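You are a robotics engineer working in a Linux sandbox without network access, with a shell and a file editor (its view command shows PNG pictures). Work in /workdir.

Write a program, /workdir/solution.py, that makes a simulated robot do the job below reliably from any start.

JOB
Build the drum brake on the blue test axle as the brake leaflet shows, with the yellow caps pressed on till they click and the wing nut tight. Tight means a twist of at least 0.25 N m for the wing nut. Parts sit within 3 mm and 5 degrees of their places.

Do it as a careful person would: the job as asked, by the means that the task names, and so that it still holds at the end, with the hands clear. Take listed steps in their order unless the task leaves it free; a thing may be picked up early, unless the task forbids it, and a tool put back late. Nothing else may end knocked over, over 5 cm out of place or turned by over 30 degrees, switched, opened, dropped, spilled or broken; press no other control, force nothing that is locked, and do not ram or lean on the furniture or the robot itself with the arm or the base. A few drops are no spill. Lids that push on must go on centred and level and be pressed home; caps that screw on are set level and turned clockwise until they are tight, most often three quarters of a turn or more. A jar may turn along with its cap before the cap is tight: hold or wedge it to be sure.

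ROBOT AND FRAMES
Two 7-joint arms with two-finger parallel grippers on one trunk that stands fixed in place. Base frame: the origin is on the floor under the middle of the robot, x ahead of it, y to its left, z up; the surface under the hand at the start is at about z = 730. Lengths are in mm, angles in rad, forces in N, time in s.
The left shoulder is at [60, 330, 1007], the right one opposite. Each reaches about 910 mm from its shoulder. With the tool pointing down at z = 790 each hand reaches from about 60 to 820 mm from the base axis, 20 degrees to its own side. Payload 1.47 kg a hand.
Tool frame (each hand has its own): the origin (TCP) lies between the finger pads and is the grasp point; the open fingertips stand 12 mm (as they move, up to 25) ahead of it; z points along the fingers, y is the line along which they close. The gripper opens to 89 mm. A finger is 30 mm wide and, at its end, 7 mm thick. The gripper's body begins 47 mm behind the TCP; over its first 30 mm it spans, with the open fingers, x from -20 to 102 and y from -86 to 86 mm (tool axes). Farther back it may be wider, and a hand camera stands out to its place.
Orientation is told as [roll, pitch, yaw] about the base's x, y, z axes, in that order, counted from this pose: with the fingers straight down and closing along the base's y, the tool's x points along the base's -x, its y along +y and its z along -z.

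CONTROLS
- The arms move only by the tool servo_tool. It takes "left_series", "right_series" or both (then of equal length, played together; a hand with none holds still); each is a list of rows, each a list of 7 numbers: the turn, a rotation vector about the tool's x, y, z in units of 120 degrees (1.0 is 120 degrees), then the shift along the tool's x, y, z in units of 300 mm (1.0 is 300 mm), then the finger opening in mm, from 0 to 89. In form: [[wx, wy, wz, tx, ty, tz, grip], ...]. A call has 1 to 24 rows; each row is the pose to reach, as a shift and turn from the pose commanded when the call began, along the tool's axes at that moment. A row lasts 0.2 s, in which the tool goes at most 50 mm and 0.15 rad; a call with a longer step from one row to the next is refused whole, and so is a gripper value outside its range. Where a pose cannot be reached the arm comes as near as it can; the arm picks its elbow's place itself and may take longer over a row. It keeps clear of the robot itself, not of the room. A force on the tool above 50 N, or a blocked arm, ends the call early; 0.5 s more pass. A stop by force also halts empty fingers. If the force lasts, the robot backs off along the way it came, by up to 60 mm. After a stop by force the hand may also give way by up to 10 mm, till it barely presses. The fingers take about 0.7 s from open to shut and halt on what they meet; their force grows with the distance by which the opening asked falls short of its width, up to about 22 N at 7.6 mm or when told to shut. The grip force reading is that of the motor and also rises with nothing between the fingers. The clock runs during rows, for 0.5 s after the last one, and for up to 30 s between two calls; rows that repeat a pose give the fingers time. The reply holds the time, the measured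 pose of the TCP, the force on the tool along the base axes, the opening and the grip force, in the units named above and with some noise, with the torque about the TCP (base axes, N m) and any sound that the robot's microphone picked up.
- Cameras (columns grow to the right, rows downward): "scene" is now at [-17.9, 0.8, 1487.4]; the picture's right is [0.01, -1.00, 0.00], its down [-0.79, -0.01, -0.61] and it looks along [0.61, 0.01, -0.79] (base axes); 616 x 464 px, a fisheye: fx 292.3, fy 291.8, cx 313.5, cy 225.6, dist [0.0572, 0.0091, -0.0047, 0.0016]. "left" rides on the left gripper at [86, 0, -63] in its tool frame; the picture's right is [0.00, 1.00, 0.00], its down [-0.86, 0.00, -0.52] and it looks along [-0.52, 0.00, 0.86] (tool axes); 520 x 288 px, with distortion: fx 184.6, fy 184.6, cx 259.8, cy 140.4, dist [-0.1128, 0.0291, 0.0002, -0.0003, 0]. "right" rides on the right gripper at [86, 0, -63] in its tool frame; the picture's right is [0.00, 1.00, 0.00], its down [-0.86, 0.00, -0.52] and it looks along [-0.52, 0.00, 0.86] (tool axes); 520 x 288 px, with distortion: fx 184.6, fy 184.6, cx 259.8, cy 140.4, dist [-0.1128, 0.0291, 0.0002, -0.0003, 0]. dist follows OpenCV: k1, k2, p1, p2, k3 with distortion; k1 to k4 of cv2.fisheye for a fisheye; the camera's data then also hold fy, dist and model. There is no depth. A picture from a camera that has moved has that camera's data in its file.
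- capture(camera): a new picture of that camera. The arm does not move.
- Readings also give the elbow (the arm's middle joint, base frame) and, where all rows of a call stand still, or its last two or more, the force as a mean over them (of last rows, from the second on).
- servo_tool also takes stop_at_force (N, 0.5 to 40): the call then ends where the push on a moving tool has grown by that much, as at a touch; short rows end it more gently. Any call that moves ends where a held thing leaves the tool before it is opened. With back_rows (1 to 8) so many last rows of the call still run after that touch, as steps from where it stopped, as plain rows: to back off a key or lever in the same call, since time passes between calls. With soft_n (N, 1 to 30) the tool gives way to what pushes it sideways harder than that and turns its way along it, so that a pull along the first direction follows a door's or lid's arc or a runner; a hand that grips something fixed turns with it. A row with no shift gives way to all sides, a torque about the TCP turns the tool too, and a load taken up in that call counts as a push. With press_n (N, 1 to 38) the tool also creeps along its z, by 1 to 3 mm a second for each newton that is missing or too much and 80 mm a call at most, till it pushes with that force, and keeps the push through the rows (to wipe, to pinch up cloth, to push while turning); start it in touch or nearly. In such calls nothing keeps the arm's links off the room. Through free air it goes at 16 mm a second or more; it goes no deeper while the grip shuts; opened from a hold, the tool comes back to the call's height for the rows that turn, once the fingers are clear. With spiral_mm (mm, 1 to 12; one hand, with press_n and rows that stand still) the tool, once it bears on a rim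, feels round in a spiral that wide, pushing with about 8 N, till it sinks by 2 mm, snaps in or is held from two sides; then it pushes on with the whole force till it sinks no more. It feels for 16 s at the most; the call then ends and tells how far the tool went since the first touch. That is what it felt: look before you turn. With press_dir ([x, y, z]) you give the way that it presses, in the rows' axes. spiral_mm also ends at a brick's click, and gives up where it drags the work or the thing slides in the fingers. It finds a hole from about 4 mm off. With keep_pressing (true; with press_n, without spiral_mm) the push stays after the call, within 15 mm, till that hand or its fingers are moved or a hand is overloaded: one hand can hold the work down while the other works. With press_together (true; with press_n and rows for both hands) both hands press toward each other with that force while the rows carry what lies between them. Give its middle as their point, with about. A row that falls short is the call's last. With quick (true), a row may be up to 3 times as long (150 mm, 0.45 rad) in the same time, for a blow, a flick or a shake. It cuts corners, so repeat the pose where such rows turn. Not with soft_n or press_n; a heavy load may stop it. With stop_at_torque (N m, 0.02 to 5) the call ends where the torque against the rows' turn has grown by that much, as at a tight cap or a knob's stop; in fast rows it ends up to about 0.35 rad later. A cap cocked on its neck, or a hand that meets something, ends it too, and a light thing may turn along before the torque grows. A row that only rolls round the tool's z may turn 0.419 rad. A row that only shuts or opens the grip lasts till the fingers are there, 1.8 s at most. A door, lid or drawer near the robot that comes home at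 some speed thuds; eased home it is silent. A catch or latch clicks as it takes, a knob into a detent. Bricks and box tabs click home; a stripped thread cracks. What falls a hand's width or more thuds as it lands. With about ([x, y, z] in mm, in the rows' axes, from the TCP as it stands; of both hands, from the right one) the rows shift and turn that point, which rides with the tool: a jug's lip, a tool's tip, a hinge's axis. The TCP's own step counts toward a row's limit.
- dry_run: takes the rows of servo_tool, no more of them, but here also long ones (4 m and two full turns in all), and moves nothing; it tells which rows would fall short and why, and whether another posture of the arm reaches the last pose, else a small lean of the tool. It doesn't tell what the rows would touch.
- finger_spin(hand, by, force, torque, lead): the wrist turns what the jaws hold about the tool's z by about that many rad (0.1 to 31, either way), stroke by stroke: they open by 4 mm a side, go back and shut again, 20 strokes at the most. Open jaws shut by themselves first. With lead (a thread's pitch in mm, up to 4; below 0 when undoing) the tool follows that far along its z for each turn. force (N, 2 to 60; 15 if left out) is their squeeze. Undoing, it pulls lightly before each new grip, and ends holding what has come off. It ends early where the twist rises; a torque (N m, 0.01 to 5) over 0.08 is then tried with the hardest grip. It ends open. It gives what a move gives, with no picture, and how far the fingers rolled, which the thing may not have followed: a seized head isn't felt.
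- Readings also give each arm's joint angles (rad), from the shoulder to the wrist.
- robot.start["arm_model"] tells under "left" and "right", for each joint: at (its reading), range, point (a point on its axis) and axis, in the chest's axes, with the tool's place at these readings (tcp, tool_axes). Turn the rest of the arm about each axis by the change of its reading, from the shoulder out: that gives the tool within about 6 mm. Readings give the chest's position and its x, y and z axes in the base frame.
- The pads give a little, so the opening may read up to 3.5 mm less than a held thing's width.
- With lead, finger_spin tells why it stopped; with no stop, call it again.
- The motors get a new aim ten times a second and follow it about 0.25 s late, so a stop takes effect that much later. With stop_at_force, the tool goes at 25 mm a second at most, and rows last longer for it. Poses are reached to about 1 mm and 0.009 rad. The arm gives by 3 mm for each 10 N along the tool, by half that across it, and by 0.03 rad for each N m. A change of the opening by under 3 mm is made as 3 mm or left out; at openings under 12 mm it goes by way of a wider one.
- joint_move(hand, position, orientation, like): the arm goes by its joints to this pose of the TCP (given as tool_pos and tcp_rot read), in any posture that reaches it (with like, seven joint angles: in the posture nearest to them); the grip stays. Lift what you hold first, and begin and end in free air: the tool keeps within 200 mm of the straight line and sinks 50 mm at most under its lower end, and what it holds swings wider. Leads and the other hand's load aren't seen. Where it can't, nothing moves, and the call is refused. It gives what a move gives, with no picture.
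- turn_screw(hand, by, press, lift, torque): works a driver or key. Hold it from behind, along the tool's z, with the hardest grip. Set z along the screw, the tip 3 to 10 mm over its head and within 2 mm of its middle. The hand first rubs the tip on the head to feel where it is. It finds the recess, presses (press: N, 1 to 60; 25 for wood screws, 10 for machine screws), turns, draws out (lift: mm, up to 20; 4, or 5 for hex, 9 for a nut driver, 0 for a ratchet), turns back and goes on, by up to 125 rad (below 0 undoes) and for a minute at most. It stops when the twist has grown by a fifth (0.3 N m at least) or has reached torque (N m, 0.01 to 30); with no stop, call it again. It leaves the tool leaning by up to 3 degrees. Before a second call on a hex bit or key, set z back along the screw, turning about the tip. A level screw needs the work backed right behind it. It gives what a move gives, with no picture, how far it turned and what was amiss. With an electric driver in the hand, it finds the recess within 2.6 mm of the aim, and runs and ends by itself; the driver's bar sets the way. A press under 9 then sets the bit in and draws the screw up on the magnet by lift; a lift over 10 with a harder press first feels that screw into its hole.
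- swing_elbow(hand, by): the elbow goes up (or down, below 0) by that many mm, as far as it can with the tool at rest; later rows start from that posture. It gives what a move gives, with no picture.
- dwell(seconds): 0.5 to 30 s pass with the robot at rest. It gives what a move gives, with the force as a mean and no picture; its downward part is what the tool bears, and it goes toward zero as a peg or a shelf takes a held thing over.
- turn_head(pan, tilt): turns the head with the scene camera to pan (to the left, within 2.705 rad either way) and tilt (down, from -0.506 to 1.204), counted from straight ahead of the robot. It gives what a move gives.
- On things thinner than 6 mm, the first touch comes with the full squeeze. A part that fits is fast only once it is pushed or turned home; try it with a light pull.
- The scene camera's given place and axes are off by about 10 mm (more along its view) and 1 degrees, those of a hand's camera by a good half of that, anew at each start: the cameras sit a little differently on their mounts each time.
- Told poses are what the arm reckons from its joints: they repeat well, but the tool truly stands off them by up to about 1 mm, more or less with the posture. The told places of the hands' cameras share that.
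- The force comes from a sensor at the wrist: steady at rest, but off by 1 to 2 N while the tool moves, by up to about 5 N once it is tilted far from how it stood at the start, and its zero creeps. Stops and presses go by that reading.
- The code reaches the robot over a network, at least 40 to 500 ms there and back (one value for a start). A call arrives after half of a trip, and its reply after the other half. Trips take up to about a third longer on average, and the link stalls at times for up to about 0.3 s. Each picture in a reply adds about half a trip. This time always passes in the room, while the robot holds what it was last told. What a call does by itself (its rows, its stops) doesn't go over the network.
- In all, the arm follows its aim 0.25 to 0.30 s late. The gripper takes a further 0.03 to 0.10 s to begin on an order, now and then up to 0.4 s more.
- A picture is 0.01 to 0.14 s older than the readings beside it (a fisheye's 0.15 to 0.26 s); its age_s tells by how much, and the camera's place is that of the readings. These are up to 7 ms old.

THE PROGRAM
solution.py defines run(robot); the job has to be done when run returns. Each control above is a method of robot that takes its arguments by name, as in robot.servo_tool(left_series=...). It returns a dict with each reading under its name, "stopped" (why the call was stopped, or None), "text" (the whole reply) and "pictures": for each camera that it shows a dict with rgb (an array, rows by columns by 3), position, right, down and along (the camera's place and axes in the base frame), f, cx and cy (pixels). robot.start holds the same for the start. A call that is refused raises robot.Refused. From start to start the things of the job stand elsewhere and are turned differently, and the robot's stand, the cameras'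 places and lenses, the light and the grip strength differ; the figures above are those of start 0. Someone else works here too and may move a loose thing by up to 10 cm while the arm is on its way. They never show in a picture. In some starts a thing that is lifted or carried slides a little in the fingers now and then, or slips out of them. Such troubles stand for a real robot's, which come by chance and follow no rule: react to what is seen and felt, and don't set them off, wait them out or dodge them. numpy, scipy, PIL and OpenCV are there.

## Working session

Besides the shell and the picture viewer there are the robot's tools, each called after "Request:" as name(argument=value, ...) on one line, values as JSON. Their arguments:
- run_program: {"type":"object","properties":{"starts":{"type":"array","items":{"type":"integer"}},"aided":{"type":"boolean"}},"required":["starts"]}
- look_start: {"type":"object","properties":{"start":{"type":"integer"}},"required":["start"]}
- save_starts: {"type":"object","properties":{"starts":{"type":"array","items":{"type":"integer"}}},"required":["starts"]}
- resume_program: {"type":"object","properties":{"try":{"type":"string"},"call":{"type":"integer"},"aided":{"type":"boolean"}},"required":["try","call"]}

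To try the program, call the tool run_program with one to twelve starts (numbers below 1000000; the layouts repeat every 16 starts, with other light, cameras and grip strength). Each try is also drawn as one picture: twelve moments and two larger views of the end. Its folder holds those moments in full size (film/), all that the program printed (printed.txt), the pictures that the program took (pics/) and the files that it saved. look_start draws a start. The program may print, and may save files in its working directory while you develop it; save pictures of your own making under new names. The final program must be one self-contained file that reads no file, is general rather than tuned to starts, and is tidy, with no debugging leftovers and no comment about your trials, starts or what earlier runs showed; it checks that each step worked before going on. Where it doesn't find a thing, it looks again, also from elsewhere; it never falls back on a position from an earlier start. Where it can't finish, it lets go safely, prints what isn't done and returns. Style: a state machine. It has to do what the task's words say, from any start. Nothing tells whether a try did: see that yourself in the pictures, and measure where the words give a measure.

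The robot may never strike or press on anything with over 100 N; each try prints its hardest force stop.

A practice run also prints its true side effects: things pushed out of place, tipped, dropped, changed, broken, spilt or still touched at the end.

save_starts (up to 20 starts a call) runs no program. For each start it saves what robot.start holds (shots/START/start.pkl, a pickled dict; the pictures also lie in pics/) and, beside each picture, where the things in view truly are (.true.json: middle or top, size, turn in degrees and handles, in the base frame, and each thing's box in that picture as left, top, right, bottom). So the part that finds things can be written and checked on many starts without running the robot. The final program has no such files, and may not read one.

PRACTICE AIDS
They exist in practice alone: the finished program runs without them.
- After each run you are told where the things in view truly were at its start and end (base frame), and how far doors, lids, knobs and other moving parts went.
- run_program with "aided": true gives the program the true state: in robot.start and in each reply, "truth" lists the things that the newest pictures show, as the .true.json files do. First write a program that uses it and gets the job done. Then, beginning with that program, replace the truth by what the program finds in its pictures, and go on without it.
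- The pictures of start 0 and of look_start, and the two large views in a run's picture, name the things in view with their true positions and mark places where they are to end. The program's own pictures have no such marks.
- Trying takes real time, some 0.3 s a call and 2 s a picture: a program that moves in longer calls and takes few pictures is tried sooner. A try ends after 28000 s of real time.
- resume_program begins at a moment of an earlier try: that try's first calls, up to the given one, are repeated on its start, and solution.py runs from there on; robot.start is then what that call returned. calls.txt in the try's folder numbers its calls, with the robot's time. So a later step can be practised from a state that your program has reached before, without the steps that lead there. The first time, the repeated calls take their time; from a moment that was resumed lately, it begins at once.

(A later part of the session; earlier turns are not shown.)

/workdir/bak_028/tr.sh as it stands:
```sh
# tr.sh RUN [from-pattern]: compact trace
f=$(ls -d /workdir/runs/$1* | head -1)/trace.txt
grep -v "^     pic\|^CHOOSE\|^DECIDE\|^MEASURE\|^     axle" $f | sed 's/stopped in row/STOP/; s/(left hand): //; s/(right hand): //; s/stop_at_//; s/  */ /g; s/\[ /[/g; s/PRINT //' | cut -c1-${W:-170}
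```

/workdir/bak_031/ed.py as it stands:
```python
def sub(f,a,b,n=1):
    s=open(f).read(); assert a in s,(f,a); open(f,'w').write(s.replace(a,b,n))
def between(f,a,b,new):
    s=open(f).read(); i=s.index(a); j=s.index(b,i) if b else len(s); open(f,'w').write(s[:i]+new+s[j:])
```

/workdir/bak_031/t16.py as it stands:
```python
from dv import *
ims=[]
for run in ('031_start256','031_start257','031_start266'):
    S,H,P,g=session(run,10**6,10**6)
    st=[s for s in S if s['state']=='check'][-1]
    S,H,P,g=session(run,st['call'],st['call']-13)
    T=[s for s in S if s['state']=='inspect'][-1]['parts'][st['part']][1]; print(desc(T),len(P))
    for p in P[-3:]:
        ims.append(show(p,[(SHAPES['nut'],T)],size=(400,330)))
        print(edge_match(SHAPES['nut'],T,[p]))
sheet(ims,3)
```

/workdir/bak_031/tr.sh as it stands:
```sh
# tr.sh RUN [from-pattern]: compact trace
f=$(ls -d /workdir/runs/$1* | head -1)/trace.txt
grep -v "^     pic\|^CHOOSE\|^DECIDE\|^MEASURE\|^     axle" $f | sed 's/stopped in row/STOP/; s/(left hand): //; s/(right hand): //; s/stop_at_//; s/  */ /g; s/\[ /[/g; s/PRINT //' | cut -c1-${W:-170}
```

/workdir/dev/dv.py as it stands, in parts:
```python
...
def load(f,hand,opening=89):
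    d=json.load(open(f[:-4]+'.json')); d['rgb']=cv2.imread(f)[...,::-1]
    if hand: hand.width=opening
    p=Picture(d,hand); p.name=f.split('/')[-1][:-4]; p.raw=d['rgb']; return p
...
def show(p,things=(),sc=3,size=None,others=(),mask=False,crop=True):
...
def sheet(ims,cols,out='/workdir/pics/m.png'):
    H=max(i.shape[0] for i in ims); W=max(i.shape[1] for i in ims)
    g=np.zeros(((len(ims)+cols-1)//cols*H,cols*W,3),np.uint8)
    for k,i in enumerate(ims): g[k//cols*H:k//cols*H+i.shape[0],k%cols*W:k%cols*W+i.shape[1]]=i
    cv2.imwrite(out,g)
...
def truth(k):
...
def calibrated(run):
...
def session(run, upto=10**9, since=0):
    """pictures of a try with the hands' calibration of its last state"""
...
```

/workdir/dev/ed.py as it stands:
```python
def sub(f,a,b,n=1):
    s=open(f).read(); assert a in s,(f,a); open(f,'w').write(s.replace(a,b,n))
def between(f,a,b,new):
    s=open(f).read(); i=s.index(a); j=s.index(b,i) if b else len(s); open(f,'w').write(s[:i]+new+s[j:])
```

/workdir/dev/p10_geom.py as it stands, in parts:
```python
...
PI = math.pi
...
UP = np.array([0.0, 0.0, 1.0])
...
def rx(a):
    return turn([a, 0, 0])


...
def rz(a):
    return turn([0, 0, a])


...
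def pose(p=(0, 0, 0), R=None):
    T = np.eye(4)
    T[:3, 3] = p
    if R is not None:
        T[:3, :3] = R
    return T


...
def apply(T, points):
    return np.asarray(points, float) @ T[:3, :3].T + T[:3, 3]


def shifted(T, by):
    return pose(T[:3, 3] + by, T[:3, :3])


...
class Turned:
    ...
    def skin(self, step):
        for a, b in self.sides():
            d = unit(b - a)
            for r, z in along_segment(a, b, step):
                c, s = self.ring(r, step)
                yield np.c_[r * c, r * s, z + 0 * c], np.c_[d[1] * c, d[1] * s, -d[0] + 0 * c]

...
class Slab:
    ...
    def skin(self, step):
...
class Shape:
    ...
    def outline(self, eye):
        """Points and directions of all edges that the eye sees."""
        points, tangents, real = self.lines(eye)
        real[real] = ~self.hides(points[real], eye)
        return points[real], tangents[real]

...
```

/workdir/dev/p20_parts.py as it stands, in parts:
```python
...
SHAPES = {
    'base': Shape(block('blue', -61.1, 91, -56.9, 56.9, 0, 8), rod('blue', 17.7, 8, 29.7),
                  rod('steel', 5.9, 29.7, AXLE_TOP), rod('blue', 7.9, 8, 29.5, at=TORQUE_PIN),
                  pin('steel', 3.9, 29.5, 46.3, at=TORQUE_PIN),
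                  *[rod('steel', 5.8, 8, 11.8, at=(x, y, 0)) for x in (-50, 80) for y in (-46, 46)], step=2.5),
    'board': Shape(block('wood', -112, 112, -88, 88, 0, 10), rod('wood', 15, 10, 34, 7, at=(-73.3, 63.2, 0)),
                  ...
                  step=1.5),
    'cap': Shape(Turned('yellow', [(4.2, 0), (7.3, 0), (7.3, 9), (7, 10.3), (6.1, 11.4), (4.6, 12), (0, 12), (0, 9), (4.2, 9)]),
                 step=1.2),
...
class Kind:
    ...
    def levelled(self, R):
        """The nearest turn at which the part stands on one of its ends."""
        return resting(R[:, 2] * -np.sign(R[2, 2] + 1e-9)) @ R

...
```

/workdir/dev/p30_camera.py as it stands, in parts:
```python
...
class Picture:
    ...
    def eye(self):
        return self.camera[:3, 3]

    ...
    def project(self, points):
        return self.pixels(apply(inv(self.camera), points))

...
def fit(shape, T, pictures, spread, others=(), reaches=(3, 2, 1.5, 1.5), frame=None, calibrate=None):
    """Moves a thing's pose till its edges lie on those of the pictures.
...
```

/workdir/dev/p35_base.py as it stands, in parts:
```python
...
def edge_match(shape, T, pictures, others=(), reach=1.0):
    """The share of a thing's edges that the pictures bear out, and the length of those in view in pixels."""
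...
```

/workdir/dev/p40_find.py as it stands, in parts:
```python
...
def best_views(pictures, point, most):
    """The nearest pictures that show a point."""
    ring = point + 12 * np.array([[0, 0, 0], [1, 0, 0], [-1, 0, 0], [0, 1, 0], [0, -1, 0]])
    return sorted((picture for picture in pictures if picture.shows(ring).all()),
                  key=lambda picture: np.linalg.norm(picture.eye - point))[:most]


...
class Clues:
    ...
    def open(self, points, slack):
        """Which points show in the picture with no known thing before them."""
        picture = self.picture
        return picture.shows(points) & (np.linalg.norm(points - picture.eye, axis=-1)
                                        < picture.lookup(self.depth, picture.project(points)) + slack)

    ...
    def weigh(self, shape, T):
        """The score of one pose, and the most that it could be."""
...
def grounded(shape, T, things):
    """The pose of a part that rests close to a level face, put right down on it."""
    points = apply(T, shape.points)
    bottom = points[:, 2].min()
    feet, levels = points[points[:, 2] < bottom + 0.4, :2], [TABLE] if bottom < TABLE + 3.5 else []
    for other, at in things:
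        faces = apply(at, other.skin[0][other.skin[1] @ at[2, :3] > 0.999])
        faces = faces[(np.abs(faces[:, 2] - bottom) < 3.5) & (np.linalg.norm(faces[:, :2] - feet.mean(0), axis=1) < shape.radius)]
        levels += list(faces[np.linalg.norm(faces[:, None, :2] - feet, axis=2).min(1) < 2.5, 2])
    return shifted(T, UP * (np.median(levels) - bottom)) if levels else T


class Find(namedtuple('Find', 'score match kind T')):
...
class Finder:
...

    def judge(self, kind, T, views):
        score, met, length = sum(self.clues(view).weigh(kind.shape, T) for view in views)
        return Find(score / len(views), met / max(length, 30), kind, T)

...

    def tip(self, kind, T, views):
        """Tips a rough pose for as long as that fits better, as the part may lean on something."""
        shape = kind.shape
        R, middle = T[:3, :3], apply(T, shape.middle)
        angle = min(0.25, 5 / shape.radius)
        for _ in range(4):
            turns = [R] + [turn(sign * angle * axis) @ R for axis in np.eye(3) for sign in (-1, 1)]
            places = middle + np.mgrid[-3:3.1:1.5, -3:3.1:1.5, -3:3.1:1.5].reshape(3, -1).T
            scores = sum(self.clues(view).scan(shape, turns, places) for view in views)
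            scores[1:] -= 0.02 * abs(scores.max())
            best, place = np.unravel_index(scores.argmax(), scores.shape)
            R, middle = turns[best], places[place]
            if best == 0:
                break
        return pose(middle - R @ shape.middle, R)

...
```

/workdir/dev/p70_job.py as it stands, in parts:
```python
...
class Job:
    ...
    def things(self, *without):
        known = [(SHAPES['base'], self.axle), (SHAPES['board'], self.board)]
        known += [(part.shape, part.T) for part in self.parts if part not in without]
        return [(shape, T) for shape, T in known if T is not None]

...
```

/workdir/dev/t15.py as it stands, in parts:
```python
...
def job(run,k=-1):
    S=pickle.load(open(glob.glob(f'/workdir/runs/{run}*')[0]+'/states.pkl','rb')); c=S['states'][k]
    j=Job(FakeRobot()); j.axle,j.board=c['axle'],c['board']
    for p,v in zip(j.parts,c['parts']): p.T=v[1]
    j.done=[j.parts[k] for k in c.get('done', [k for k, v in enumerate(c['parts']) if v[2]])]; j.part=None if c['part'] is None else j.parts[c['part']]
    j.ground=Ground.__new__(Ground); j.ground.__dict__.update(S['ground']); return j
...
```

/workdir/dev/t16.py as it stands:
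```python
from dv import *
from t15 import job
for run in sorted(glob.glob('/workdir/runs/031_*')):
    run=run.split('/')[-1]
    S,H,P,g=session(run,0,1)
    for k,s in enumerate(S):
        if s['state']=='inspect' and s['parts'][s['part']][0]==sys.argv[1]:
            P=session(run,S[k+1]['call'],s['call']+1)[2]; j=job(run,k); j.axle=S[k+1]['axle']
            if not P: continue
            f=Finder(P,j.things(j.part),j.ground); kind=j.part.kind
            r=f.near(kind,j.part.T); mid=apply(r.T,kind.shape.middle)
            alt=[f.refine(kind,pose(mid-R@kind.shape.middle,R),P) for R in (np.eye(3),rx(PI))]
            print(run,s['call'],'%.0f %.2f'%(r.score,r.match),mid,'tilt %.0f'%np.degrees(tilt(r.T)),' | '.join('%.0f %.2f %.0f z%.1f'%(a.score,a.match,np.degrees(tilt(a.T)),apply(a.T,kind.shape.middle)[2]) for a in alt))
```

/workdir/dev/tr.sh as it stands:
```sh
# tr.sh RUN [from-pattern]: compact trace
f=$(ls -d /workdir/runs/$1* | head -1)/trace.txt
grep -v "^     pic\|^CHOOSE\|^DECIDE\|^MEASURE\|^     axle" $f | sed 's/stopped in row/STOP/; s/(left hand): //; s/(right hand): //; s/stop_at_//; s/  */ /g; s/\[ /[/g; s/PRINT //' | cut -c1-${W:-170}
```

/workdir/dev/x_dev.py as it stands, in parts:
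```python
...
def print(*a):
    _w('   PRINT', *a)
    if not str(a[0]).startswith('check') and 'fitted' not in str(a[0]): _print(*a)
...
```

```bash
cd /workdir/dev; cat > e3.py <<'EOF'
from ed import *
sub('p40_find.py','''        faces = faces[(np.abs(faces[:, 2] - bottom) < 3.5) & (np.linalg.norm(faces[:, :2] - feet.mean(0), axis=1) < shape.radius)]''',
'''        faces = faces[(np.abs(faces[:, 2] - bottom - 0.5) < 4) & (np.linalg.norm(faces[:, :2] - feet.mean(0), axis=1) < shape.radius)]''')
between('p40_find.py','    def judge(self','    def tip(self','''    def judge(self, kind, T, views, others):
        """Scores a pose, after raising it out of whatever it has sunk into."""
        T = shifted(T, UP * max(0, (grounded(kind.shape, T, others) - T)[2, 3] - 1))
        score, met, length = sum(self.clues(view).weigh(kind.shape, T) for view in views)
        return Find(score / len(views), met / max(length, 30), kind, T)

    def refine(self, kind, T, views, reaches=(4, 3, 2, 1.5)):
        """Fits a pose in all ways, then lays the part down level if it rests nearly so."""
        shape = kind.shape
        others = [(other, at) for other, at in self.things
                  if np.linalg.norm(apply(at, other.middle) - apply(T, shape.middle)) < other.radius + shape.radius + 40]
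        T = fit(shape, T, views, [3, 3, 3, 0.15, 0.15, 0.15], others, reaches)
        free = self.judge(kind, T, views, others)
        R = kind.levelled(T[:3, :3])
        if np.abs((shape.skin[0] - shape.middle) @ (R - T[:3, :3]).T).max() > 6:
            return free
        T = fit(shape, pose(apply(T, shape.middle) - R @ shape.middle, R), views, [2, 2, 2, 1e-4, 1e-4, 0.1], others, (2, 1.5))
        level = self.judge(kind, T, views, others)
        return level if level.score > free.score - 0.06 * abs(free.score) else free

''')
EOF
python3 e3.py; grep -n "judge" p*.py; timeout 570 python3 t16.py cap
```

```text
p40_find.py:229:    def judge(self, kind, T, views, others):
p40_find.py:241:        free = self.judge(kind, T, views, others)
p40_find.py:246:        level = self.judge(kind, T, views, others)
031_start256 604 664 0.74 [ 376.9  -318.34  736.67] tilt 0 637 0.72 0 z736.4 | 619 0.43 180 z735.0
031_start256 657 563 0.61 [502.74  39.77 796.48] tilt 82 525 0.31 0 z794.8 | 518 0.38 173 z796.2
031_start256 668 679 0.84 [ 674.52 -293.03  736.2 ] tilt 0 679 0.83 0 z736.2 | 588 0.43 180 z735.0
031_start256 721 539 0.53 [501.96  64.73 795.24] tilt 95 535 0.30 0 z794.9 | 529 0.56 180 z793.8
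031_start257 654 708 0.51 [ 511.82 -279.25  745.  ] tilt 180 675 0.78 0 z746.1 | 709 0.51 180 z745.0
031_start257 708 664 0.56 [509.41 -79.52 735.  ] tilt 180 657 0.82 0 z736.4 | 663 0.56 180 z735.0
031_start257 754 589 0.66 [452.5  -11.52 796.04] tilt 90 537 0.44 0 z796.5 | 590 0.62 180 z794.8
031_start257 763 688 0.54 [ 228.51 -259.52  735.  ] tilt 180 643 0.79 0 z736.8 | 679 0.53 180 z735.0
031_start257 803 744 0.76 [301.84 -42.38 737.13] tilt 89 523 0.59 0 z740.4 | 561 0.42 180 z735.0
031_start257 851 497 0.49 [451.74  14.3  795.77] tilt 0 493 0.48 0 z795.8 | 485 0.48 180 z794.7
031_start259 144 654 0.89 [387.28  56.75 743.7 ] tilt 0 654 0.89 0 z743.7 | 549 0.45 180 z742.9
031_start259 1084 888 0.85 [308.33 114.89 735.13] tilt 180 520 0.88 0 z738.9 | 879 0.85 180 z735.1
031_start259 1124 937 0.86 [303.81 120.14 735.41] tilt 180 528 0.80 0 z738.9 | 931 0.86 180 z735.5
031_start259 1176 -537 0.01 [451.01  87.36 795.  ] tilt 0 -538 0.01 0 z795.0 | -442 0.40 180 z795.0
031_start259 1217 643 0.77 [526.09  79.47 735.66] tilt 0 646 0.78 0 z735.3 | 508 0.33 180 z735.0
031_start259 1270 504 0.11 [450.42  88.59 794.33] tilt 0 499 0.03 0 z794.3 | 441 0.40 180 z793.9
031_start259 1357 561 0.80 [604.64  76.86 737.92] tilt 77 380 0.71 0 z740.7 | 342 0.39 180 z737.1
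031_start259 1399 646 0.81 [531.12  81.9  735.21] tilt 0 647 0.82 0 z735.0 | 474 0.31 180 z735.0
031_start259 1449 571 0.54 [450.03 113.3  794.26] tilt 180 500 0.20 0 z795.5 | 559 0.53 180 z794.3
031_start260 820 619 0.76 [ 518.36 -249.48  736.83] tilt 0 610 0.74 0 z736.6 | 581 0.42 180 z735.0
031_start260 866 527 0.59 [651.3  -11.79 794.29] tilt 180 469 0.15 0 z796.1 | 527 0.59 180 z794.3
031_start260 877 620 0.75 [ 534.64 -368.97  736.71] tilt 0 622 0.76 0 z736.7 | 591 0.43 180 z735.0
031_start260 927 502 0.54 [651.25  13.69 794.62] tilt 180 474 0.08 0 z796.1 | 511 0.55 180 z794.6
031_start261 901 803 0.62 [612.43 -54.77 735.  ] tilt 180 669 0.74 0 z736.8 | 802 0.62 180 z735.0
031_start261 942 -555 0.28 [397.28 -49.13 737.71] tilt 126 -622 0.10 0 z738.0 | -732 0.16 180 z738.3
031_start261 963 1025 0.89 [380.67 -45.3  736.24] tilt 180 598 0.81 0 z739.4 | 1036 0.90 180 z736.2
031_start261 1000 646 0.63 [395.18 -36.95 739.71] tilt 102 631 0.84 0 z739.6 | 1056 0.92 180 z736.6
031_start261 1037 642 0.81 [393.84 -26.45 740.06] tilt 0 662 0.86 0 z739.3 | 1076 0.93 180 z736.2
031_start261 1074 772 0.83 [395.77 -25.38 737.7 ] tilt 85 619 0.72 0 z740.7 | 633 0.49 180 z735.6
031_start261 1110 732 0.54 [394.15 -26.62 735.  ] tilt 180 703 0.81 0 z737.0 | 736 0.54 180 z735.0
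031_start261 1157 580 0.62 [551.16 -62.35 794.91] tilt 180 524 0.14 0 z797.1 | 582 0.62 180 z794.9
031_start261 1166 714 0.57 [ 309.3  -268.76  735.  ] tilt 180 656 0.81 0 z737.8 | 705 0.56 180 z735.0
031_start261 1217 568 0.75 [552.45 -37.45 795.98] tilt 57 521 0.11 0 z796.8 | 587 0.54 180 z795.2
031_start262 694 747 0.55 [578.46 -92.87 745.  ] tilt 180 632 0.71 0 z746.5 | 739 0.54 180 z745.0
031_start262 734 -664 0.20 [388.59   9.46 738.97] tilt 124 -594 0.15 0 z740.2 | -783 0.12 180 z741.0
031_start262 759 1045 0.91 [405.37   4.13 736.86] tilt 180 617 0.85 0 z739.3 | 1042 0.92 180 z736.9
031_start262 797 953 0.88 [379.56  14.5  736.84] tilt 180 520 0.74 0 z739.4 | 945 0.87 180 z736.8
031_start262 833 962 0.91 [384.13   4.5  736.65] tilt 180 558 0.81 0 z739.8 | 964 0.91 180 z736.7
031_start262 873 742 0.76 [384.02  14.2  738.12] tilt 89 578 0.69 0 z741.4 | 623 0.46 172 z736.7
031_start262 913 741 0.75 [384.01  14.18 738.6 ] tilt 90 595 0.73 0 z742.2 | 533 0.39 180 z737.8
031_start262 953 753 0.75 [383.93  14.18 738.31] tilt 89 612 0.72 0 z741.5 | 574 0.40 180 z736.9
031_start262 994 738 0.75 [383.83  14.17 738.31] tilt 89 604 0.71 0 z741.2 | 592 0.43 180 z736.4
031_start262 1038 728 0.74 [383.92  14.28 738.18] tilt 89 578 0.67 0 z741.5 | 586 0.43 180 z736.1
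031_start262 1080 727 0.75 [383.89  14.24 738.38] tilt 90 572 0.69 0 z741.8 | 601 0.46 180 z735.6
031_start262 1122 751 0.76 [383.81  14.26 738.24] tilt 89 606 0.70 0 z741.5 | 629 0.45 180 z736.0
031_start262 1162 741 0.75 [383.92  13.99 738.48] tilt 89 577 0.70 0 z741.8 | 556 0.40 180 z737.2
031_start262 1201 719 0.72 [383.9   14.16 738.08] tilt 88 582 0.66 0 z741.5 | 628 0.46 180 z735.2
031_start262 1245 720 0.74 [383.8   14.16 738.08] tilt 90 588 0.71 0 z741.8 | 602 0.46 180 z735.3
031_start262 1290 722 0.76 [384.    14.12 738.3 ] tilt 88 568 0.66 0 z741.1 | 540 0.40 180 z736.5
031_start262 1332 739 0.74 [383.83  14.34 737.96] tilt 88 581 0.66 0 z741.1 | 568 0.41 173 z737.3
031_start262 1375 723 0.74 [383.84  14.3  738.1 ] tilt 89 582 0.70 0 z741.7 | 586 0.41 180 z736.5
031_start264 104 599 0.83 [537.42 -69.49 744.2 ] tilt 0 600 0.82 0 z744.2 | 558 0.45 180 z742.8
031_start266 815 688 0.59 [637.01 -70.53 735.  ] tilt 180 624 0.81 0 z737.3 | 682 0.59 180 z735.0
031_start266 865 559 0.56 [601.5  -11.24 794.91] tilt 180 502 0.06 0 z796.5 | 568 0.56 180 z794.9
031_start266 874 634 0.83 [708.3   68.86 736.3 ] tilt 0 633 0.83 0 z736.3 | 559 0.49 180 z735.0
031_start266 929 499 0.56 [602.49  13.98 795.06] tilt 180 479 0.25 0 z796.1 | 498 0.55 180 z795.1
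```

```bash
cd /workdir/dev; cat > t18.py <<'EOF'
from dv import *
from t15 import job
ims=[]
for run,call in (('031_start256',604),('031_start257',654),('031_start261',901),('031_start261',963),('031_start259',1270),('031_start261',1157),('031_start262',913)):
    S,H,P,g=session(run,0,1)
    k=[k for k,s in enumerate(S) if s['state']=='inspect' and s['call']==call][0]; s=S[k]
    P=session(run,S[k+1]['call'],s['call']+1)[2]; j=job(run,k); j.axle=S[k+1]['axle']
    kind=j.part.kind; others=j.things(j.part)
    T=S[k+1]['parts'][s['part']][1]; mid=apply(T,kind.shape.middle)
    R=np.eye(3) if call!=963 else rx(PI)
    if call==913: R=T[:3,:3]
    T=fit(kind.shape,pose(mid-R@kind.shape.middle,R),P,[2,2,2,1e-4,1e-4,.1],others)
    print(run,call,apply(T,kind.shape.middle),edge_match(kind.shape,T,P,others))
    for p in P[:2]:
        a=show(p,[(kind.shape,T)],size=(200,200),others=others); ims.append(a)
        uv=p.project(apply(T,p.outline(kind.shape,T,others)[0])); lo=np.clip(uv.min(0)-12,0,p.size-20).astype(int); hi=np.clip(uv.max(0)+12,lo+10,p.size).astype(int)
        ims.append(cv2.resize(p.raw[lo[1]:hi[1],lo[0]:hi[0],::-1],a.shape[1::-1],interpolation=cv2.INTER_CUBIC))
sheet(ims,8)
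EOF
timeout 300 python3 t18.py
```

```text
031_start256 604 [ 376.89 -318.35  736.27] (np.float64(0.7682059601490799), np.float64(126.35052618410822))
031_start257 654 [ 511.94 -279.43  746.12] (np.float64(0.8403814212300168), np.float64(130.70056666391346))
031_start261 901 [612.73 -55.12 736.59] (np.float64(0.786648966461581), np.float64(128.11886147362176))
031_start261 963 [380.66 -45.29 736.23] (np.float64(0.9211617592900795), np.float64(349.8540663545101))
031_start259 1270 [450.4   88.6  794.31] (np.float64(0.9082346816176834), np.float64(143.0591969146817))
031_start261 1157 [551.26 -62.5  797.15] (np.float64(0.965457166255799), np.float64(139.23849420348768))
031_start262 913 [384.03  14.15 738.75] (np.float64(0.8368961007714095), np.float64(248.29295804567906))
```

View /workdir/pics/m.png

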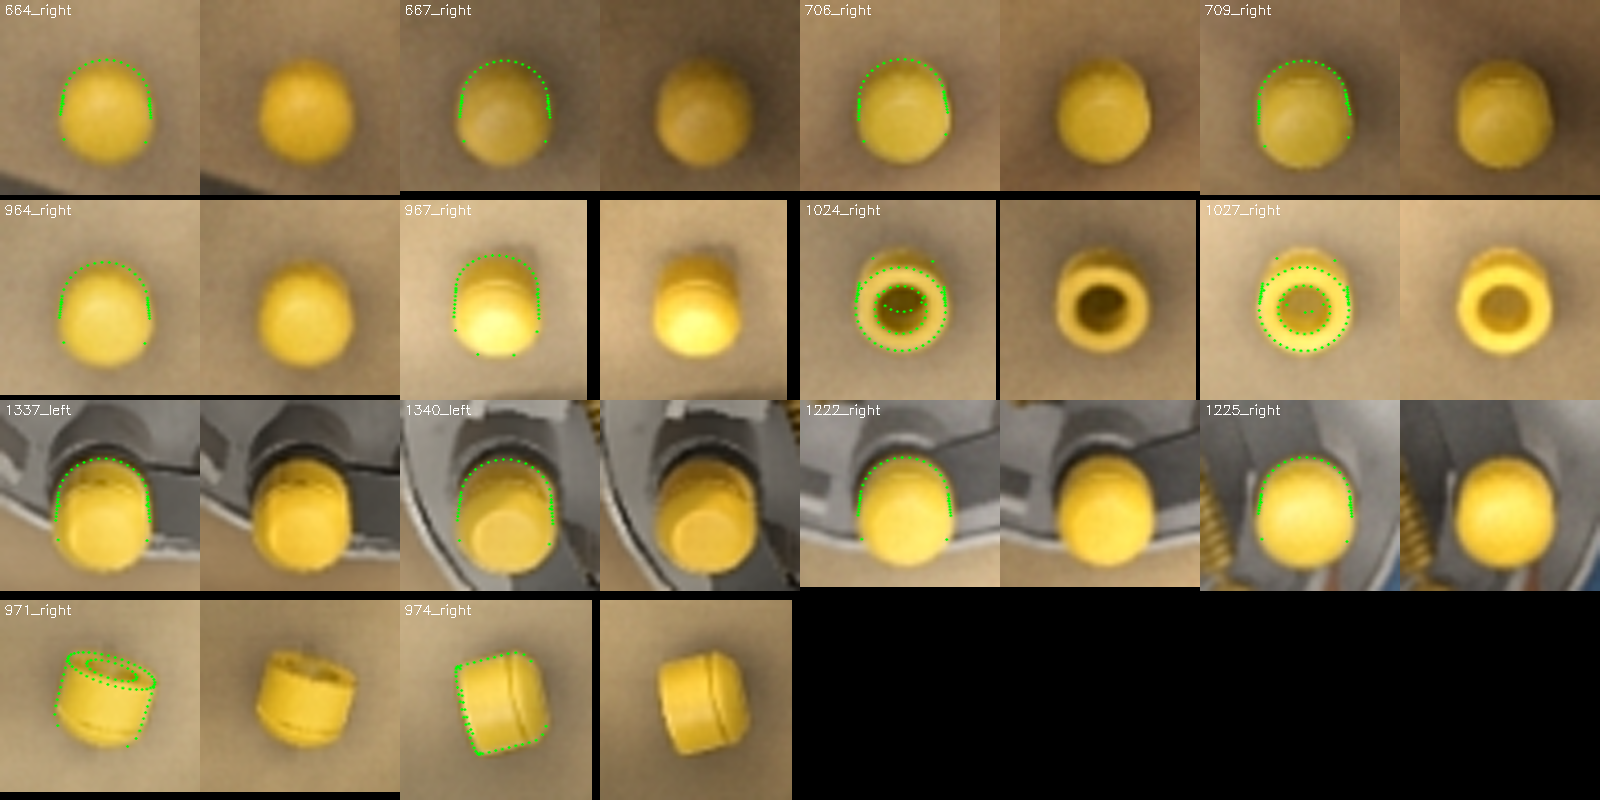

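```bash
cd /workdir/dev; cat > e3.py <<'EOF'
from ed import *
sub('p20_parts.py','(7.3, 9), (7, 10.3), (6.1, 11.4), (4.6, 12)','(7.3, 9.6), (6, 11.3), (4.6, 12)')
sub('t16.py',"if not P: continue","if not P or run=='031_start262' and s['call']>1000: continue")
EOF
python3 e3.py; timeout 570 python3 t16.py cap
```

```text
031_start256 604 841 0.77 [ 376.86 -318.08  735.34] tilt 0 825 0.76 0 z735.3 | 711 0.48 180 z735.0
031_start256 657 590 0.82 [501.84  38.71 795.09] tilt 0 584 0.82 0 z795.1 | 482 0.45 180 z794.5
031_start256 668 823 0.77 [ 674.5  -292.93  735.69] tilt 0 816 0.78 0 z735.7 | 698 0.50 180 z735.0
031_start256 721 590 0.77 [501.93  64.56 795.19] tilt 0 597 0.81 0 z795.2 | 561 0.59 180 z793.8
031_start257 654 876 0.81 [ 511.87 -279.35  745.8 ] tilt 0 865 0.80 0 z745.8 | 813 0.56 180 z745.0
031_start257 708 842 0.85 [509.37 -79.59 736.08] tilt 0 844 0.85 0 z736.1 | 739 0.58 180 z735.0
031_start257 754 615 0.80 [451.5  -11.87 796.38] tilt 0 615 0.83 0 z796.4 | 613 0.66 180 z794.8
031_start257 763 819 0.80 [ 228.62 -259.55  736.27] tilt 0 817 0.80 0 z736.3 | 763 0.56 180 z735.0
031_start257 803 728 0.70 [301.83 -42.41 737.26] tilt 90 539 0.47 0 z737.5 | 535 0.38 180 z736.1
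031_start257 851 595 0.71 [451.68  14.3  795.91] tilt 0 576 0.72 0 z795.9 | 478 0.48 180 z794.7
031_start259 144 863 0.85 [387.38  56.77 743.65] tilt 0 826 0.84 0 z743.6 | 644 0.51 180 z742.9
031_start259 1084 1020 0.85 [308.34 114.87 735.3 ] tilt 180 753 0.89 0 z737.8 | 1008 0.84 180 z735.3
031_start259 1124 1041 0.83 [304.09 120.1  735.84] tilt 180 760 0.83 0 z738.2 | 1041 0.83 180 z735.8
031_start259 1176 -486 0.35 [450.74  87.66 795.  ] tilt 0 -493 0.32 0 z795.0 | -445 0.38 180 z795.0
031_start259 1217 839 0.79 [526.03  79.42 735.  ] tilt 0 850 0.80 0 z735.0 | 574 0.38 180 z735.0
031_start259 1270 590 0.81 [450.38  88.71 794.5 ] tilt 0 584 0.79 0 z794.5 | 436 0.40 180 z793.9
031_start259 1357 576 0.63 [605.79  76.07 737.04] tilt 158 442 0.60 0 z737.1 | 510 0.54 174 z736.3
031_start259 1399 841 0.80 [531.05  81.9  735.  ] tilt 0 840 0.80 0 z735.0 | 521 0.35 180 z735.0
031_start259 1449 624 0.82 [450.01 113.34 795.43] tilt 0 620 0.81 0 z795.4 | 566 0.54 180 z794.3
031_start260 820 803 0.76 [ 518.28 -249.35  735.63] tilt 0 803 0.77 0 z735.6 | 688 0.49 180 z735.0
031_start260 866 563 0.75 [651.41 -11.86 795.97] tilt 0 569 0.76 0 z796.0 | 533 0.60 180 z794.3
031_start260 877 841 0.81 [ 534.61 -368.84  735.59] tilt 0 838 0.81 0 z735.6 | 687 0.49 180 z735.0
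031_start260 927 576 0.76 [651.35  13.62 796.11] tilt 0 580 0.75 0 z796.1 | 513 0.55 180 z794.6
031_start261 901 885 0.82 [612.54 -54.88 736.29] tilt 0 888 0.83 0 z736.3 | 866 0.62 180 z735.0
031_start261 942 -602 0.21 [397.62 -49.42 738.73] tilt 127 -669 0.13 0 z738.3 | -805 0.14 180 z739.1
031_start261 963 1145 0.87 [380.67 -45.29 736.33] tilt 180 854 0.88 0 z738.8 | 1151 0.87 180 z736.3
031_start261 1000 1195 0.90 [395.04 -36.57 736.63] tilt 180 903 0.91 0 z739.1 | 1182 0.89 180 z736.6
031_start261 1037 637 0.59 [394.3  -26.95 739.31] tilt 104 908 0.91 0 z738.8 | 1206 0.90 180 z736.3
031_start261 1074 768 0.76 [395.74 -25.37 737.95] tilt 83 644 0.58 0 z738.8 | 661 0.47 180 z737.1
031_start261 1110 900 0.82 [394.23 -26.7  736.36] tilt 0 864 0.80 0 z736.3 | 851 0.59 180 z735.0
031_start261 1157 604 0.83 [551.23 -62.43 796.98] tilt 0 583 0.82 0 z797.0 | 580 0.63 180 z794.9
031_start261 1166 839 0.81 [ 309.37 -268.87  736.47] tilt 0 839 0.81 0 z736.5 | 826 0.61 180 z735.0
031_start261 1217 603 0.79 [551.56 -37.09 796.69] tilt 0 598 0.78 0 z796.7 | 575 0.61 180 z794.7
031_start262 694 884 0.61 [578.44 -92.92 745.  ] tilt 180 846 0.78 0 z746.2 | 847 0.58 180 z745.0
031_start262 734 -720 0.17 [388.46   9.49 739.26] tilt 124 -679 0.14 0 z739.4 | -854 0.11 180 z740.7
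031_start262 759 1172 0.89 [405.39   4.12 736.86] tilt 180 896 0.92 0 z739.3 | 1169 0.89 180 z736.9
031_start262 797 1079 0.85 [379.55  14.48 736.85] tilt 180 779 0.85 0 z739.2 | 1065 0.84 180 z736.9
031_start262 833 1075 0.88 [384.12   4.49 736.71] tilt 180 801 0.87 0 z739.0 | 1073 0.87 180 z736.7
031_start262 873 781 0.74 [384.05  14.27 738.11] tilt 89 658 0.60 0 z737.5 | 661 0.45 180 z737.0
031_start262 913 782 0.75 [384.    14.22 738.64] tilt 91 605 0.55 0 z737.8 | 613 0.43 180 z738.7
031_start262 953 794 0.74 [383.94  14.18 738.48] tilt 90 618 0.55 0 z738.0 | 641 0.43 180 z737.8
031_start262 994 782 0.75 [383.83  14.17 738.5 ] tilt 90 638 0.58 0 z738.4 | 662 0.46 180 z737.8
031_start264 104 760 0.78 [537.4  -69.44 743.78] tilt 0 752 0.77 0 z743.8 | 675 0.52 180 z742.8
031_start266 815 809 0.82 [637.09 -70.66 736.48] tilt 0 804 0.81 0 z736.5 | 773 0.61 180 z735.0
031_start266 865 580 0.76 [601.55 -11.22 796.45] tilt 0 579 0.76 0 z796.5 | 567 0.57 180 z794.9
031_start266 874 812 0.81 [708.34  68.85 736.16] tilt 0 776 0.82 0 z736.2 | 629 0.51 180 z735.0
031_start266 929 580 0.80 [602.49  13.96 796.15] tilt 0 565 0.81 0 z796.1 | 504 0.55 180 z795.1
```

```bash
cd /workdir/runs; for r in 031_*; do echo $r; grep -E "pinch|posts|near spring|check spring|check (leading|trailing)" $r/trace.txt | cut -c1-150 | sed 's/array//g'; done
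```

```text
031_start256
   PRINT check leading shoe [ 0.    0.57 -0.15 -0.    0.    0.01]
   PRINT check trailing shoe [-0.28  0.48  0.11 -0.    0.   -0.  ]
   PRINT check pinch 73.6 [-2.1 -1.9  1.4]
     near spring score 2543 match 0.67 moved 1.0 [528.4 171.3 734.7][ 0.   0.  45.3]
     posts [([ 31.75, -22.06]), ([-33.83, -21.16])]
     near spring score 1373 match 0.74 moved 0.5 [438.7  52.1 779.1][ 0.  -0.  89.5]
   PRINT check spring [-0.14 -0.1   0.   -0.   -0.   -3.14]
     near spring score 2354 match 0.67 moved 0.8 [ 452.2 -275.4  745. ][ 0.   0.  26.5]
     posts [([33.25, 22.02]), ([-34.57,  22.89])]
     near spring score 1485 match 0.66 moved 0.9 [482.5  52.  779.2][ 0.   0.  89.2]
   PRINT check spring [-0.2  -0.21 -0.26 -0.    0.    3.14]
031_start257
   PRINT check leading shoe [ 0.08  0.07 -0.09 -0.    0.    0.  ]
   PRINT check trailing shoe [-0.81 -0.2   0.12 -0.    0.    0.  ]
   PRINT check pinch 73.5 [-2.7 -0.1  1.8]
     near spring score 2889 match 0.82 moved 0.8 [524.1 -95.3 735.2][  0.   -0.  148.2]
     posts [([ 31.86, -21.97]), ([-34.36, -21.12])]
     near spring score 1424 match 0.83 moved 1.1 [389.2   1.8 780.5][ 0.  -0.  89.6]
   PRINT check spring [-0.3   0.68  0.4  -0.   -0.   -3.14]
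     near spring score 2849 match 0.79 moved 0.3 [ 322.8 -318.6  735.1][  0.   -0.  112.5]
     posts [([33.36, 21.8 ]), ([-33.97,  23.14])]
     near spring score 1620 match 0.86 moved 0.6 [432.7   0.4 780.3][ 0.  -0.  89.4]
   PRINT check spring [ 0.31  0.35  0.45 -0.   -0.   -3.14]
031_start259
     near spring score 2871 match 0.80 moved 0.2 [465.2  87.2 743.1][  0.   -0.  155.1]
   PRINT check leading shoe [-0.42 -0.29 -0.33  0.    0.   -0.  ]
   PRINT check trailing shoe [-0.35 -0.88 -0.51  0.    0.   -0.  ]
   PRINT check pinch 72.8 [-1.4 -0.9  0.3]
     near spring score 3096 match 0.85 moved 1.4 [556.4 120.5 734.5][ 0.   0.  90.9]
     posts [([ 33.98, -21.  ]), ([-33.47, -21.92])]
     near spring score 1462 match 0.73 moved 3.8 [386.2  99.2 779.6][ 0.  0. 92.]
   PRINT check spring [ 1.48 -1.59 -0.34  0.   -0.   -3.12]
     near spring score 2983 match 0.83 moved 1.1 [440.6 259.3 734.4][ 0.   0.  23.8]
     posts [([33.74, 22.19]), ([-33.93,  20.95])]
     near spring score 1666 match 0.82 moved 0.6 [430.7 100.6 780.1][ 0.  -0.  90.3]
   PRINT check spring [-0.46  0.37  0.47  0.    0.    3.13]
031_start260
   PRINT check leading shoe [-0.66  0.34  0.05 -0.    0.    0.  ]
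   PRINT check trailing shoe [-0.72  0.22  0.58 -0.    0.   -0.  ]
   PRINT check pinch 73.1 [-1.6 -1.5  0.5]
     near spring score 3168 match 0.85 moved 0.7 [731.5  75.  735.5][-0.   0.  -2.1]
     near spring score 2807 match 0.78 moved 1.2 [582.9 144.5 735.2][-0.   0.  -1.8]
     posts [([ 31.82, -22.21]), ([-34.2 , -21.39])]
     near spring score 1254 match 0.63 moved 4.8 [589.5   3.  781.2][ 0.  -0.  93.1]
     near spring score 1610 match 0.78 moved 8.3 [588.6   1.9 784. ][17.   6.2 90.6]
     near spring score 2194 match 0.79 moved 21.7 [584.7   9.8 769.5][ -0.    0.  -75.8]
     near spring score 2192 match 0.76 moved 0.8 [584.7  10.3 769.5][ -0.   -0.  -75.6]
   PRINT check trailing shoe [-1.    0.15 -0.3  -0.    0.   -0.01]
   PRINT check pinch 73.1 [-1.4 -1.6  0.6]
     near spring score 2647 match 0.76 moved 1.7 [478.  -54.5 735.7][ -0.    0.  -75.4]
     posts [([ 32.17, -22.06]), ([-34.3 , -21.57])]
     near spring score 1347 match 0.76 moved 2.0 [588.7   1.6 780.4][ -0.   -0.  -88.8]
   PRINT check spring [-0.13  0.74  0.42 -0.   -0.    0.03]
     near spring score 2669 match 0.75 moved 0.4 [ 641.2 -285.   745.3][  0.   -0.  153.8]
     posts [([33.04, 21.89]), ([-34.37,  22.51])]
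     near spring score 1480 match 0.81 moved 1.3 [632.6   1.2 780.3][ -0.    0.  -89.1]
   PRINT check spring [ 0.01  0.62  0.24 -0.    0.    0.02]
031_start261
     near spring score 2717 match 0.80 moved 0.8 [477.9 -79.3 743.6][0.  0.  8.5]
   PRINT check leading shoe [ 0.98 -0.52  0.02 -0.    0.    0.  ]
   PRINT check trailing shoe [ 0.14  0.38  0.01 -0.    0.    0.  ]
   PRINT check pinch 73.3 [0.1 0.2 0.1]
     near spring score 3371 match 0.88 moved 0.5 [381.8  13.9 735.4][0.  0.  8.6]
     posts [([ 32.25, -21.85]), ([-33.45, -21.41])]
     near spring score 1803 match 0.82 moved 10.2 [487.8 -50.5 784.8][ 18.2  -7.2 -91.4]
     near spring score 1818 match 0.80 moved 3.4 [488.  -50.4 785.4][ 8.1  6.7 88.9]
     near spring score 2371 match 0.88 moved 22.7 [482.8 -41.4 771. ][  0.   -0.  106.7]
   PRINT check leading shoe [ 0.37  0.16  0.1  -0.    0.    0.01]
   PRINT check trailing shoe [ 0.33  0.02 -0.13 -0.    0.   -0.  ]
   PRINT check pinch 73.3 [-0.5  0.2  0.4]
     near spring score 2994 match 0.81 moved 21.8 [376.9   8.2 735.6][  0.   -0.  130.3]
     posts [([ 33.48, -21.82]), ([-32.48, -22.07])]
     near spring score 1492 match 0.77 moved 1.3 [488.4 -50.8 779.9][ 0.  -0.  90.5]
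   PRINT check spring [-0.12  0.52  0.28 -0.   -0.   -3.13]
     near spring score 3166 match 0.83 moved 1.1 [ 300.4 -175.4  735.6][ 0.  -0.  93.4]
     posts [([34.09, 22.15]), ([-33.33,  21.97])]
     near spring score 1697 match 0.82 moved 0.8 [532.3 -50.2 780.5][ 0.  -0.  90.5]
   PRINT check spring [-0.27  0.5   0.79 -0.   -0.   -3.14]
031_start262
     near spring score 2591 match 0.73 moved 1.5 [391.7 106.5 741.1][  4.2  13.1 173.8]
   PRINT check leading shoe [0.47 0.82 0.01 0.   0.   0.01]
   PRINT check trailing shoe [-0.68  0.79 -0.1  -0.    0.   -0.  ]
   PRINT check pinch 73.1 [-1.4 -1.2  0.5]
     near spring score 3015 match 0.81 moved 1.0 [371.9   5.6 734.6][  0.   -0.  173.1]
     posts [([ 32.4 , -21.83]), ([-34.04, -21.15])]
     near spring score 1388 match 0.76 moved 1.2 [438.9 150.2 780.5][ -0.   -0.  -88.6]
   PRINT check spring [ 0.36 -0.21  0.43 -0.   -0.    0.03]
     near spring score 2868 match 0.75 moved 1.4 [315.5  57.8 735.7][ 0.   0.  72.7]
     posts [([33.61, 22.18]), ([-34.31,  22.5 ])]
     near spring score 1549 match 0.72 moved 1.4 [483.6 149.5 780.5][ 0.  -0.  88.8]
   PRINT check spring [0.29 0.53 0.62 0.   0.   3.12]
031_start264
031_start266
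   PRINT check leading shoe [-0.62 -0.16  0.22  0.    0.    0.  ]
   PRINT check trailing shoe [-0.51  0.41 -0.    0.    0.   -0.01]
   PRINT check pinch 73.3 [-1.5  0.3  0.8]
     near spring score 3021 match 0.81 moved 2.0 [ 491.2 -108.8  735.8][  0.   -0.  122.4]
     near spring score 3039 match 0.81 moved 1.2 [425.2 -30.6 735.7][  0.   -0.  122.1]
     posts [([ 32.34, -21.93]), ([-33.85, -22.02])]
     near spring score 1466 match 0.78 moved 1.1 [538.6   1.5 780.5][ 0.  -0.  90.5]
   PRINT check spring [-0.07  0.64  0.37 -0.   -0.   -3.14]
     near spring score 2907 match 0.78 moved 0.9 [ 409.2 -121.9  735.4][  0.   -0.  141.7]
     posts [([33.27, 21.96]), ([-34.25,  22.21])]
     near spring score 1718 match 0.80 moved 0.7 [582.3   1.3 780.8][ 0.  -0.  89.7]
   PRINT check spring [-0.18  0.33  0.76  0.    0.    3.14]
     near spring score 1430 match 0.71 moved 1.5 [538.7   1.  780.8][ -0.    0.  -90.2]
     near spring score 1389 match 0.66 moved 1.1 [581.8   0.9 780.9][ -0.    0.  -90.4]
     near spring score 1331 match 0.73 moved 0.5 [538.6   1.4 780.1][ -0.  -0. -90.]
     near spring score 1391 match 0.79 moved 1.2 [581.7   1.2 780. ][ -0.    0.  -90.3]
```

```bash
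cd /workdir/dev; W=200 sh tr.sh 031_start264 | grep -v "^ #\|^ cloud\|^EXTRACT\|^ check held\|^ held\|dry" | sed -n 12,75p; cat t15.py
```

```text
INSERT #182 t265 cpu118 plate 
INSPECT #191 t285 cpu119 plate 
 near plate score 33790 match 0.75 moved 1.7 [560. -50.1 760. ][-0. 0. -90.1]
CHECK #202 t302 cpu120 plate 
 check plate [0.18 -0.37 0.09 -0. 0. -0. ]
 plate fitted
INSPECT #202 t302 cpu120 cam 
 near cam score 2093 match 0.63 moved 1.7 [529.8 -264.1 757.5][-170.8 69.2 -177.8]
 plan right cost 7.24 w 19.4 open 33.4 29.4 fall 0.0 tool [-20.4 0. 27.5][180. 67.5 0. ] goal [455.2 -279.4 735.5][-0. 79. -7.3]
PICK #211 t317 cpu124 cam [0.26 0.27 -0.09]
SET_DOWN #229 t339 cpu124 cam 
INSPECT #238 t352 cpu124 cam 
 near cam score 1944 match 0.63 moved 16.5 [463.3 -279.1 746. ][-175.7 71.7 176.2]
 plan right cost 7.36 w 19.4 open 33.4 29.4 fall 0.0 tool [-22.7 0. 33.1][180. 67.5 0. ] goal [455.2 -279.1 735.5][-0. 79. -8.2]
PICK #250 t379 cpu126 cam [-0.01 0.13 0.15]
SET_DOWN #269 t401 cpu126 cam 
INSPECT #279 t415 cpu126 cam 
 near cam score 1931 match 0.62 moved 15.6 [461.5 -281.7 746.7][-173.6 71. 178.6]
 plan right cost 7.37 w 19.4 open 33.4 29.4 fall 0.0 tool [-22.7 0. 33.1][180. 67.5 0. ] goal [455.2 -279.1 735.5][-0. 79. -8.]
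PICK #291 t438 cpu128 cam [-0.04 0.12 0.18]
SET_DOWN #311 t462 cpu129 cam 
INSPECT #321 t474 cpu129 cam 
 near cam score 2052 match 0.64 moved 14.9 [461.9 -277.4 746. ][-165.6 71.5 -179.4]
 plan right cost 9.75 w 19.4 open 23.4 29.4 fall 0.0 tool [-24.6 0. 37.7][180. 67.5 0. ] goal [455.7 -276.8 735.5][-0. 79. -14.3]
PICK #330 t489 cpu130 cam [0.25 0.11 -0.17]
SET_DOWN #347 t510 cpu131 cam 
INSPECT #357 t524 cpu131 cam 
 near cam score 1987 match 0.61 moved 16.1 [463. -277.9 745.4][-161.9 72.3 -179.3]
MAKE_ROOM #369 t551 cpu133 cam 
INSPECT #369 t551 cpu133 cam 
 near cam score 2022 match 0.58 moved 1.5 [463.2 -277.4 746.4][-164.4 69.2 178. ]
MAKE_ROOM #378 t564 cpu134 cam 
INSPECT #378 t564 cpu134 cam 
 near cam score 2200 match 0.64 moved 0.9 [463.2 -277.6 747.2][-161.5 68.7 -179.3]
MAKE_ROOM #387 t578 cpu136 cam 
INSPECT #387 t578 cpu136 cam 
 near cam score 2213 match 0.65 moved 0.3 [463.1 -277.4 747. ][-160.1 69. -178.2]
MAKE_ROOM #396 t590 cpu138 cam 
GIVE_UP #396 t590 cpu138 cam 
 not done: cam, leading shoe, trailing shoe, spring, spring, link, cap, cap, sleeve, drum, washer, nut
FINISH #396 t590 cpu138 cam 
# planning from a stored state: t15.py RUN [state index]
from dv import *
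class FakeRobot:
    start={f'{s}_{k}':v for s in('left','right') for k,v in dict(tool_pos=[300,0,1000],tcp_rot=[0,0,0],wrist_force=[0,0,0],ft_torque=[0,0,0],gripper_width=89).items()}|{'left_joint angles':[0]*7,'right_joint angles':[0]*7}
def job(run,k=-1):
    S=pickle.load(open(glob.glob(f'/workdir/runs/{run}*')[0]+'/states.pkl','rb')); c=S['states'][k]
    j=Job(FakeRobot()); j.axle,j.board=c['axle'],c['board']
    for p,v in zip(j.parts,c['parts']): p.T=v[1]
    j.done=[j.parts[k] for k in c.get('done', [k for k, v in enumerate(c['parts']) if v[2]])]; j.part=None if c['part'] is None else j.parts[c['part']]
    j.ground=Ground.__new__(Ground); j.ground.__dict__.update(S['ground']); return j
def tell(p,part):
    if not p: return 'None'
    return '%s cost %.2f w %.1f open %.1f fall %.1f lean %.0f -> %s'%(p.hand.side,p.cost,p.grasp.width,p.opening,p.fall,np.degrees(lean(part.T@p.grasp.tool)),'seat' if p.goal is None else desc(p.goal)+' tilt %.0f lean %.0f'%(np.degrees(tilt(p.goal)),np.degrees(lean(p.goal@p.grasp.tool))))
if __name__=='__main__':
    j=job(sys.argv[1]); part=j.part
    for it in range(4):
        t=time.time(); pl=Planner(part,[(h,0) for h in j.hands],j.obstacles(part),[]); p=pl.to_seat(j.step,j.seat_of(j.step)) or pl.to_table(j.free_spots(part,part.middle))
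        print(desc(part.T),tell(p,part),'%.1fs'%(time.time()-t))
        if not p or p.goal is None: break
        R=part.kind.levelled(p.goal[:3,:3]); part.T=pose(np.r_[apply(p.goal,part.shape.middle)[:2],TABLE+part.kind.depth(R)]-R@part.shape.middle,R)
```

```bash
cd /workdir/dev; cat t17.py t14.py; python3 t17.py 031 | cut -c1-220
```

```text
from dv import *
for d in sorted(glob.glob('/workdir/runs/%s*'%sys.argv[1])):
    S=pickle.load(open(d+'/states.pkl','rb'))['states']; k=int(d.split('start')[1]); tr=truth(k)
    c=[s for s in S if s['state']=='choose'][0]; b=[T for n,T,_ in tr if n=='board'][0]
    out=[]
    for n,T,*_ in c['parts']:
        if T is None: out.append(n+':MISSING'); continue
        e=min(np.linalg.norm(apply(T,SHAPES[n].middle)-t['centre']) for m,_,t in tr if m==n)
        if e>4 or tilt(T)>0.1 and len(KINDS[n].flips)==1: out.append('%s:%.0f/%.0fdeg'%(n,e,np.degrees(tilt(T))))
    print(k,k%16,'board',None if c['board'] is None else untwist(inv(b)@c['board'])[[0,1,5]],out)
# offline survey recognition: t14.py [-p] RUN...
from dv import *
import resource,cProfile,pstats
def survey(run):
    if run.startswith('020'):
        H,P=calibrated(run); A=H['right'].axle; k=int(run.split('start')[1])
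    else:
        S,H,P,g=session(run,10**9 if 0 else [s for s in pickle.load(open(glob.glob(f'/workdir/runs/{run}*')[0]+'/states.pkl','rb'))['states'] if s['state']=='choose'][0]['call']); A=[s for s in S if s['state']=='choose'][0]['axle']; k=int(run.split('start')[1])
    for p in P: del p.raw
    j=Job.__new__(Job); j.parts=[Part(s.name) for s in STEPS]; j.axle=A; j.board=None; j.done=[]
    t=time.process_time(); j.ground=Ground(P,A); j.board=find_board(j.ground,P,j.things())
    hints=j.recognise(P,A[:2,3]-[310,500],A[:2,3]+[370,450])
    T=truth(k); out=[]
    for name,at in [(p.name,p.T) for p in j.parts]+[('board',j.board)]:
        if at is None: out.append(name+' MISSING'); continue
        e=min([np.linalg.norm(apply(at,SHAPES[name].middle)-t['centre']) for n,_,t in T if n==name] or [-1])
        if e>4 or e<0: out.append('%s %.0f'%(name,e))
    print(run,len(P),'cpu %.0f'%(time.process_time()-t),'rss %.0f'%(resource.getrusage(0).ru_maxrss/1024),'foreign %d'%j.ground.foreign.sum(),out,np.array(hints).round().tolist(),flush=True)
    return j
if __name__=='__main__':
    a=sys.argv[1:]
    if a[0]=='-p':
        cProfile.run('survey(a[1])','/tmp/prof'); pstats.Stats('/tmp/prof').sort_stats('cumtime').print_stats(32)
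    else:
        for r in a: survey(r)
256 0 board [-1.38  0.53  0.01] []
257 1 board [-0.47 -0.94  3.13] []
259 3 board [-0.76  0.2  -0.  ] ['cap:3/180deg', 'cap:4/0deg']
260 4 board [-0.76 -0.5   0.  ] []
261 5 board [ 0.01 -0.16  0.  ] []
262 6 board [ 0.86 -0.45 -0.  ] []
264 8 board [ 1.2   0.3  -0.01] ['cam:2/108deg', 'nut:1/7deg']
266 10 board [-1.24 -0.12  0.  ] ['cam:2/84deg']
```

```bash
cd /workdir/dev; cat > t19.py <<'EOF'
from dv import *
from t14 import *
F=Shape(*SHAPES['board'].solids[1:],step=2.5); SO=Shape(SHAPES['board'].solids[1],step=2.0)
for d in sorted(glob.glob('/workdir/runs/031*')+glob.glob('/workdir/runs/020*')):
    run=d.split('/')[-1]; k=int(run.split('start')[1])
    if run.startswith('020'): H,P=calibrated(run); A=H['right'].axle
    else:
        c=[s for s in pickle.load(open(d+'/states.pkl','rb'))['states'] if s['state']=='choose'][0]; S,H,P,g=session(run,c['call']); A=c['axle']
    b=[T for n,T,_ in truth(k) if n=='board'][0]; others=[(SHAPES['base'],A)]; out=[]
    for a in (0,PI):
        T=b@pose(R=rz(a)); v=best_views(P,apply(T,SO.middle),5)
        T2=fit(SO,T,v,[1.5,1.5,.3,1e-4,1e-4,1e-4],others)
        out+=[edge_match(SHAPES['board'],T,best_views(P,T[:3,3],6),others)[0],edge_match(SO,T2,v,others)[0]]
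    print(run,np.array(out))
EOF
timeout 500 python3 t19.py
```

```text
020_start128 [0.55 0.32 0.42 0.26]
020_start129 [0.56 0.29 0.41 0.11]
020_start130 [0.48 0.25 0.35 0.09]
020_start131 [0.59 0.32 0.49 0.18]
020_start132 [0.62 0.32 0.49 0.17]
020_start133 [0.58 0.38 0.48 0.15]
020_start134 [0.59 0.29 0.45 0.11]
020_start135 [0.47 0.28 0.38 0.16]
031_start256 [0.54 0.3  0.42 0.2 ]
031_start257 [0.61 0.3  0.47 0.14]
031_start259 [0.56 0.3  0.46 0.11]
031_start260 [0.53 0.3  0.4  0.12]
031_start261 [0.62 0.34 0.5  0.14]
031_start262 [0.64 0.31 0.47 0.13]
031_start264 [0.53 0.32 0.4  0.16]
031_start266 [0.53 0.29 0.4  0.11]
```

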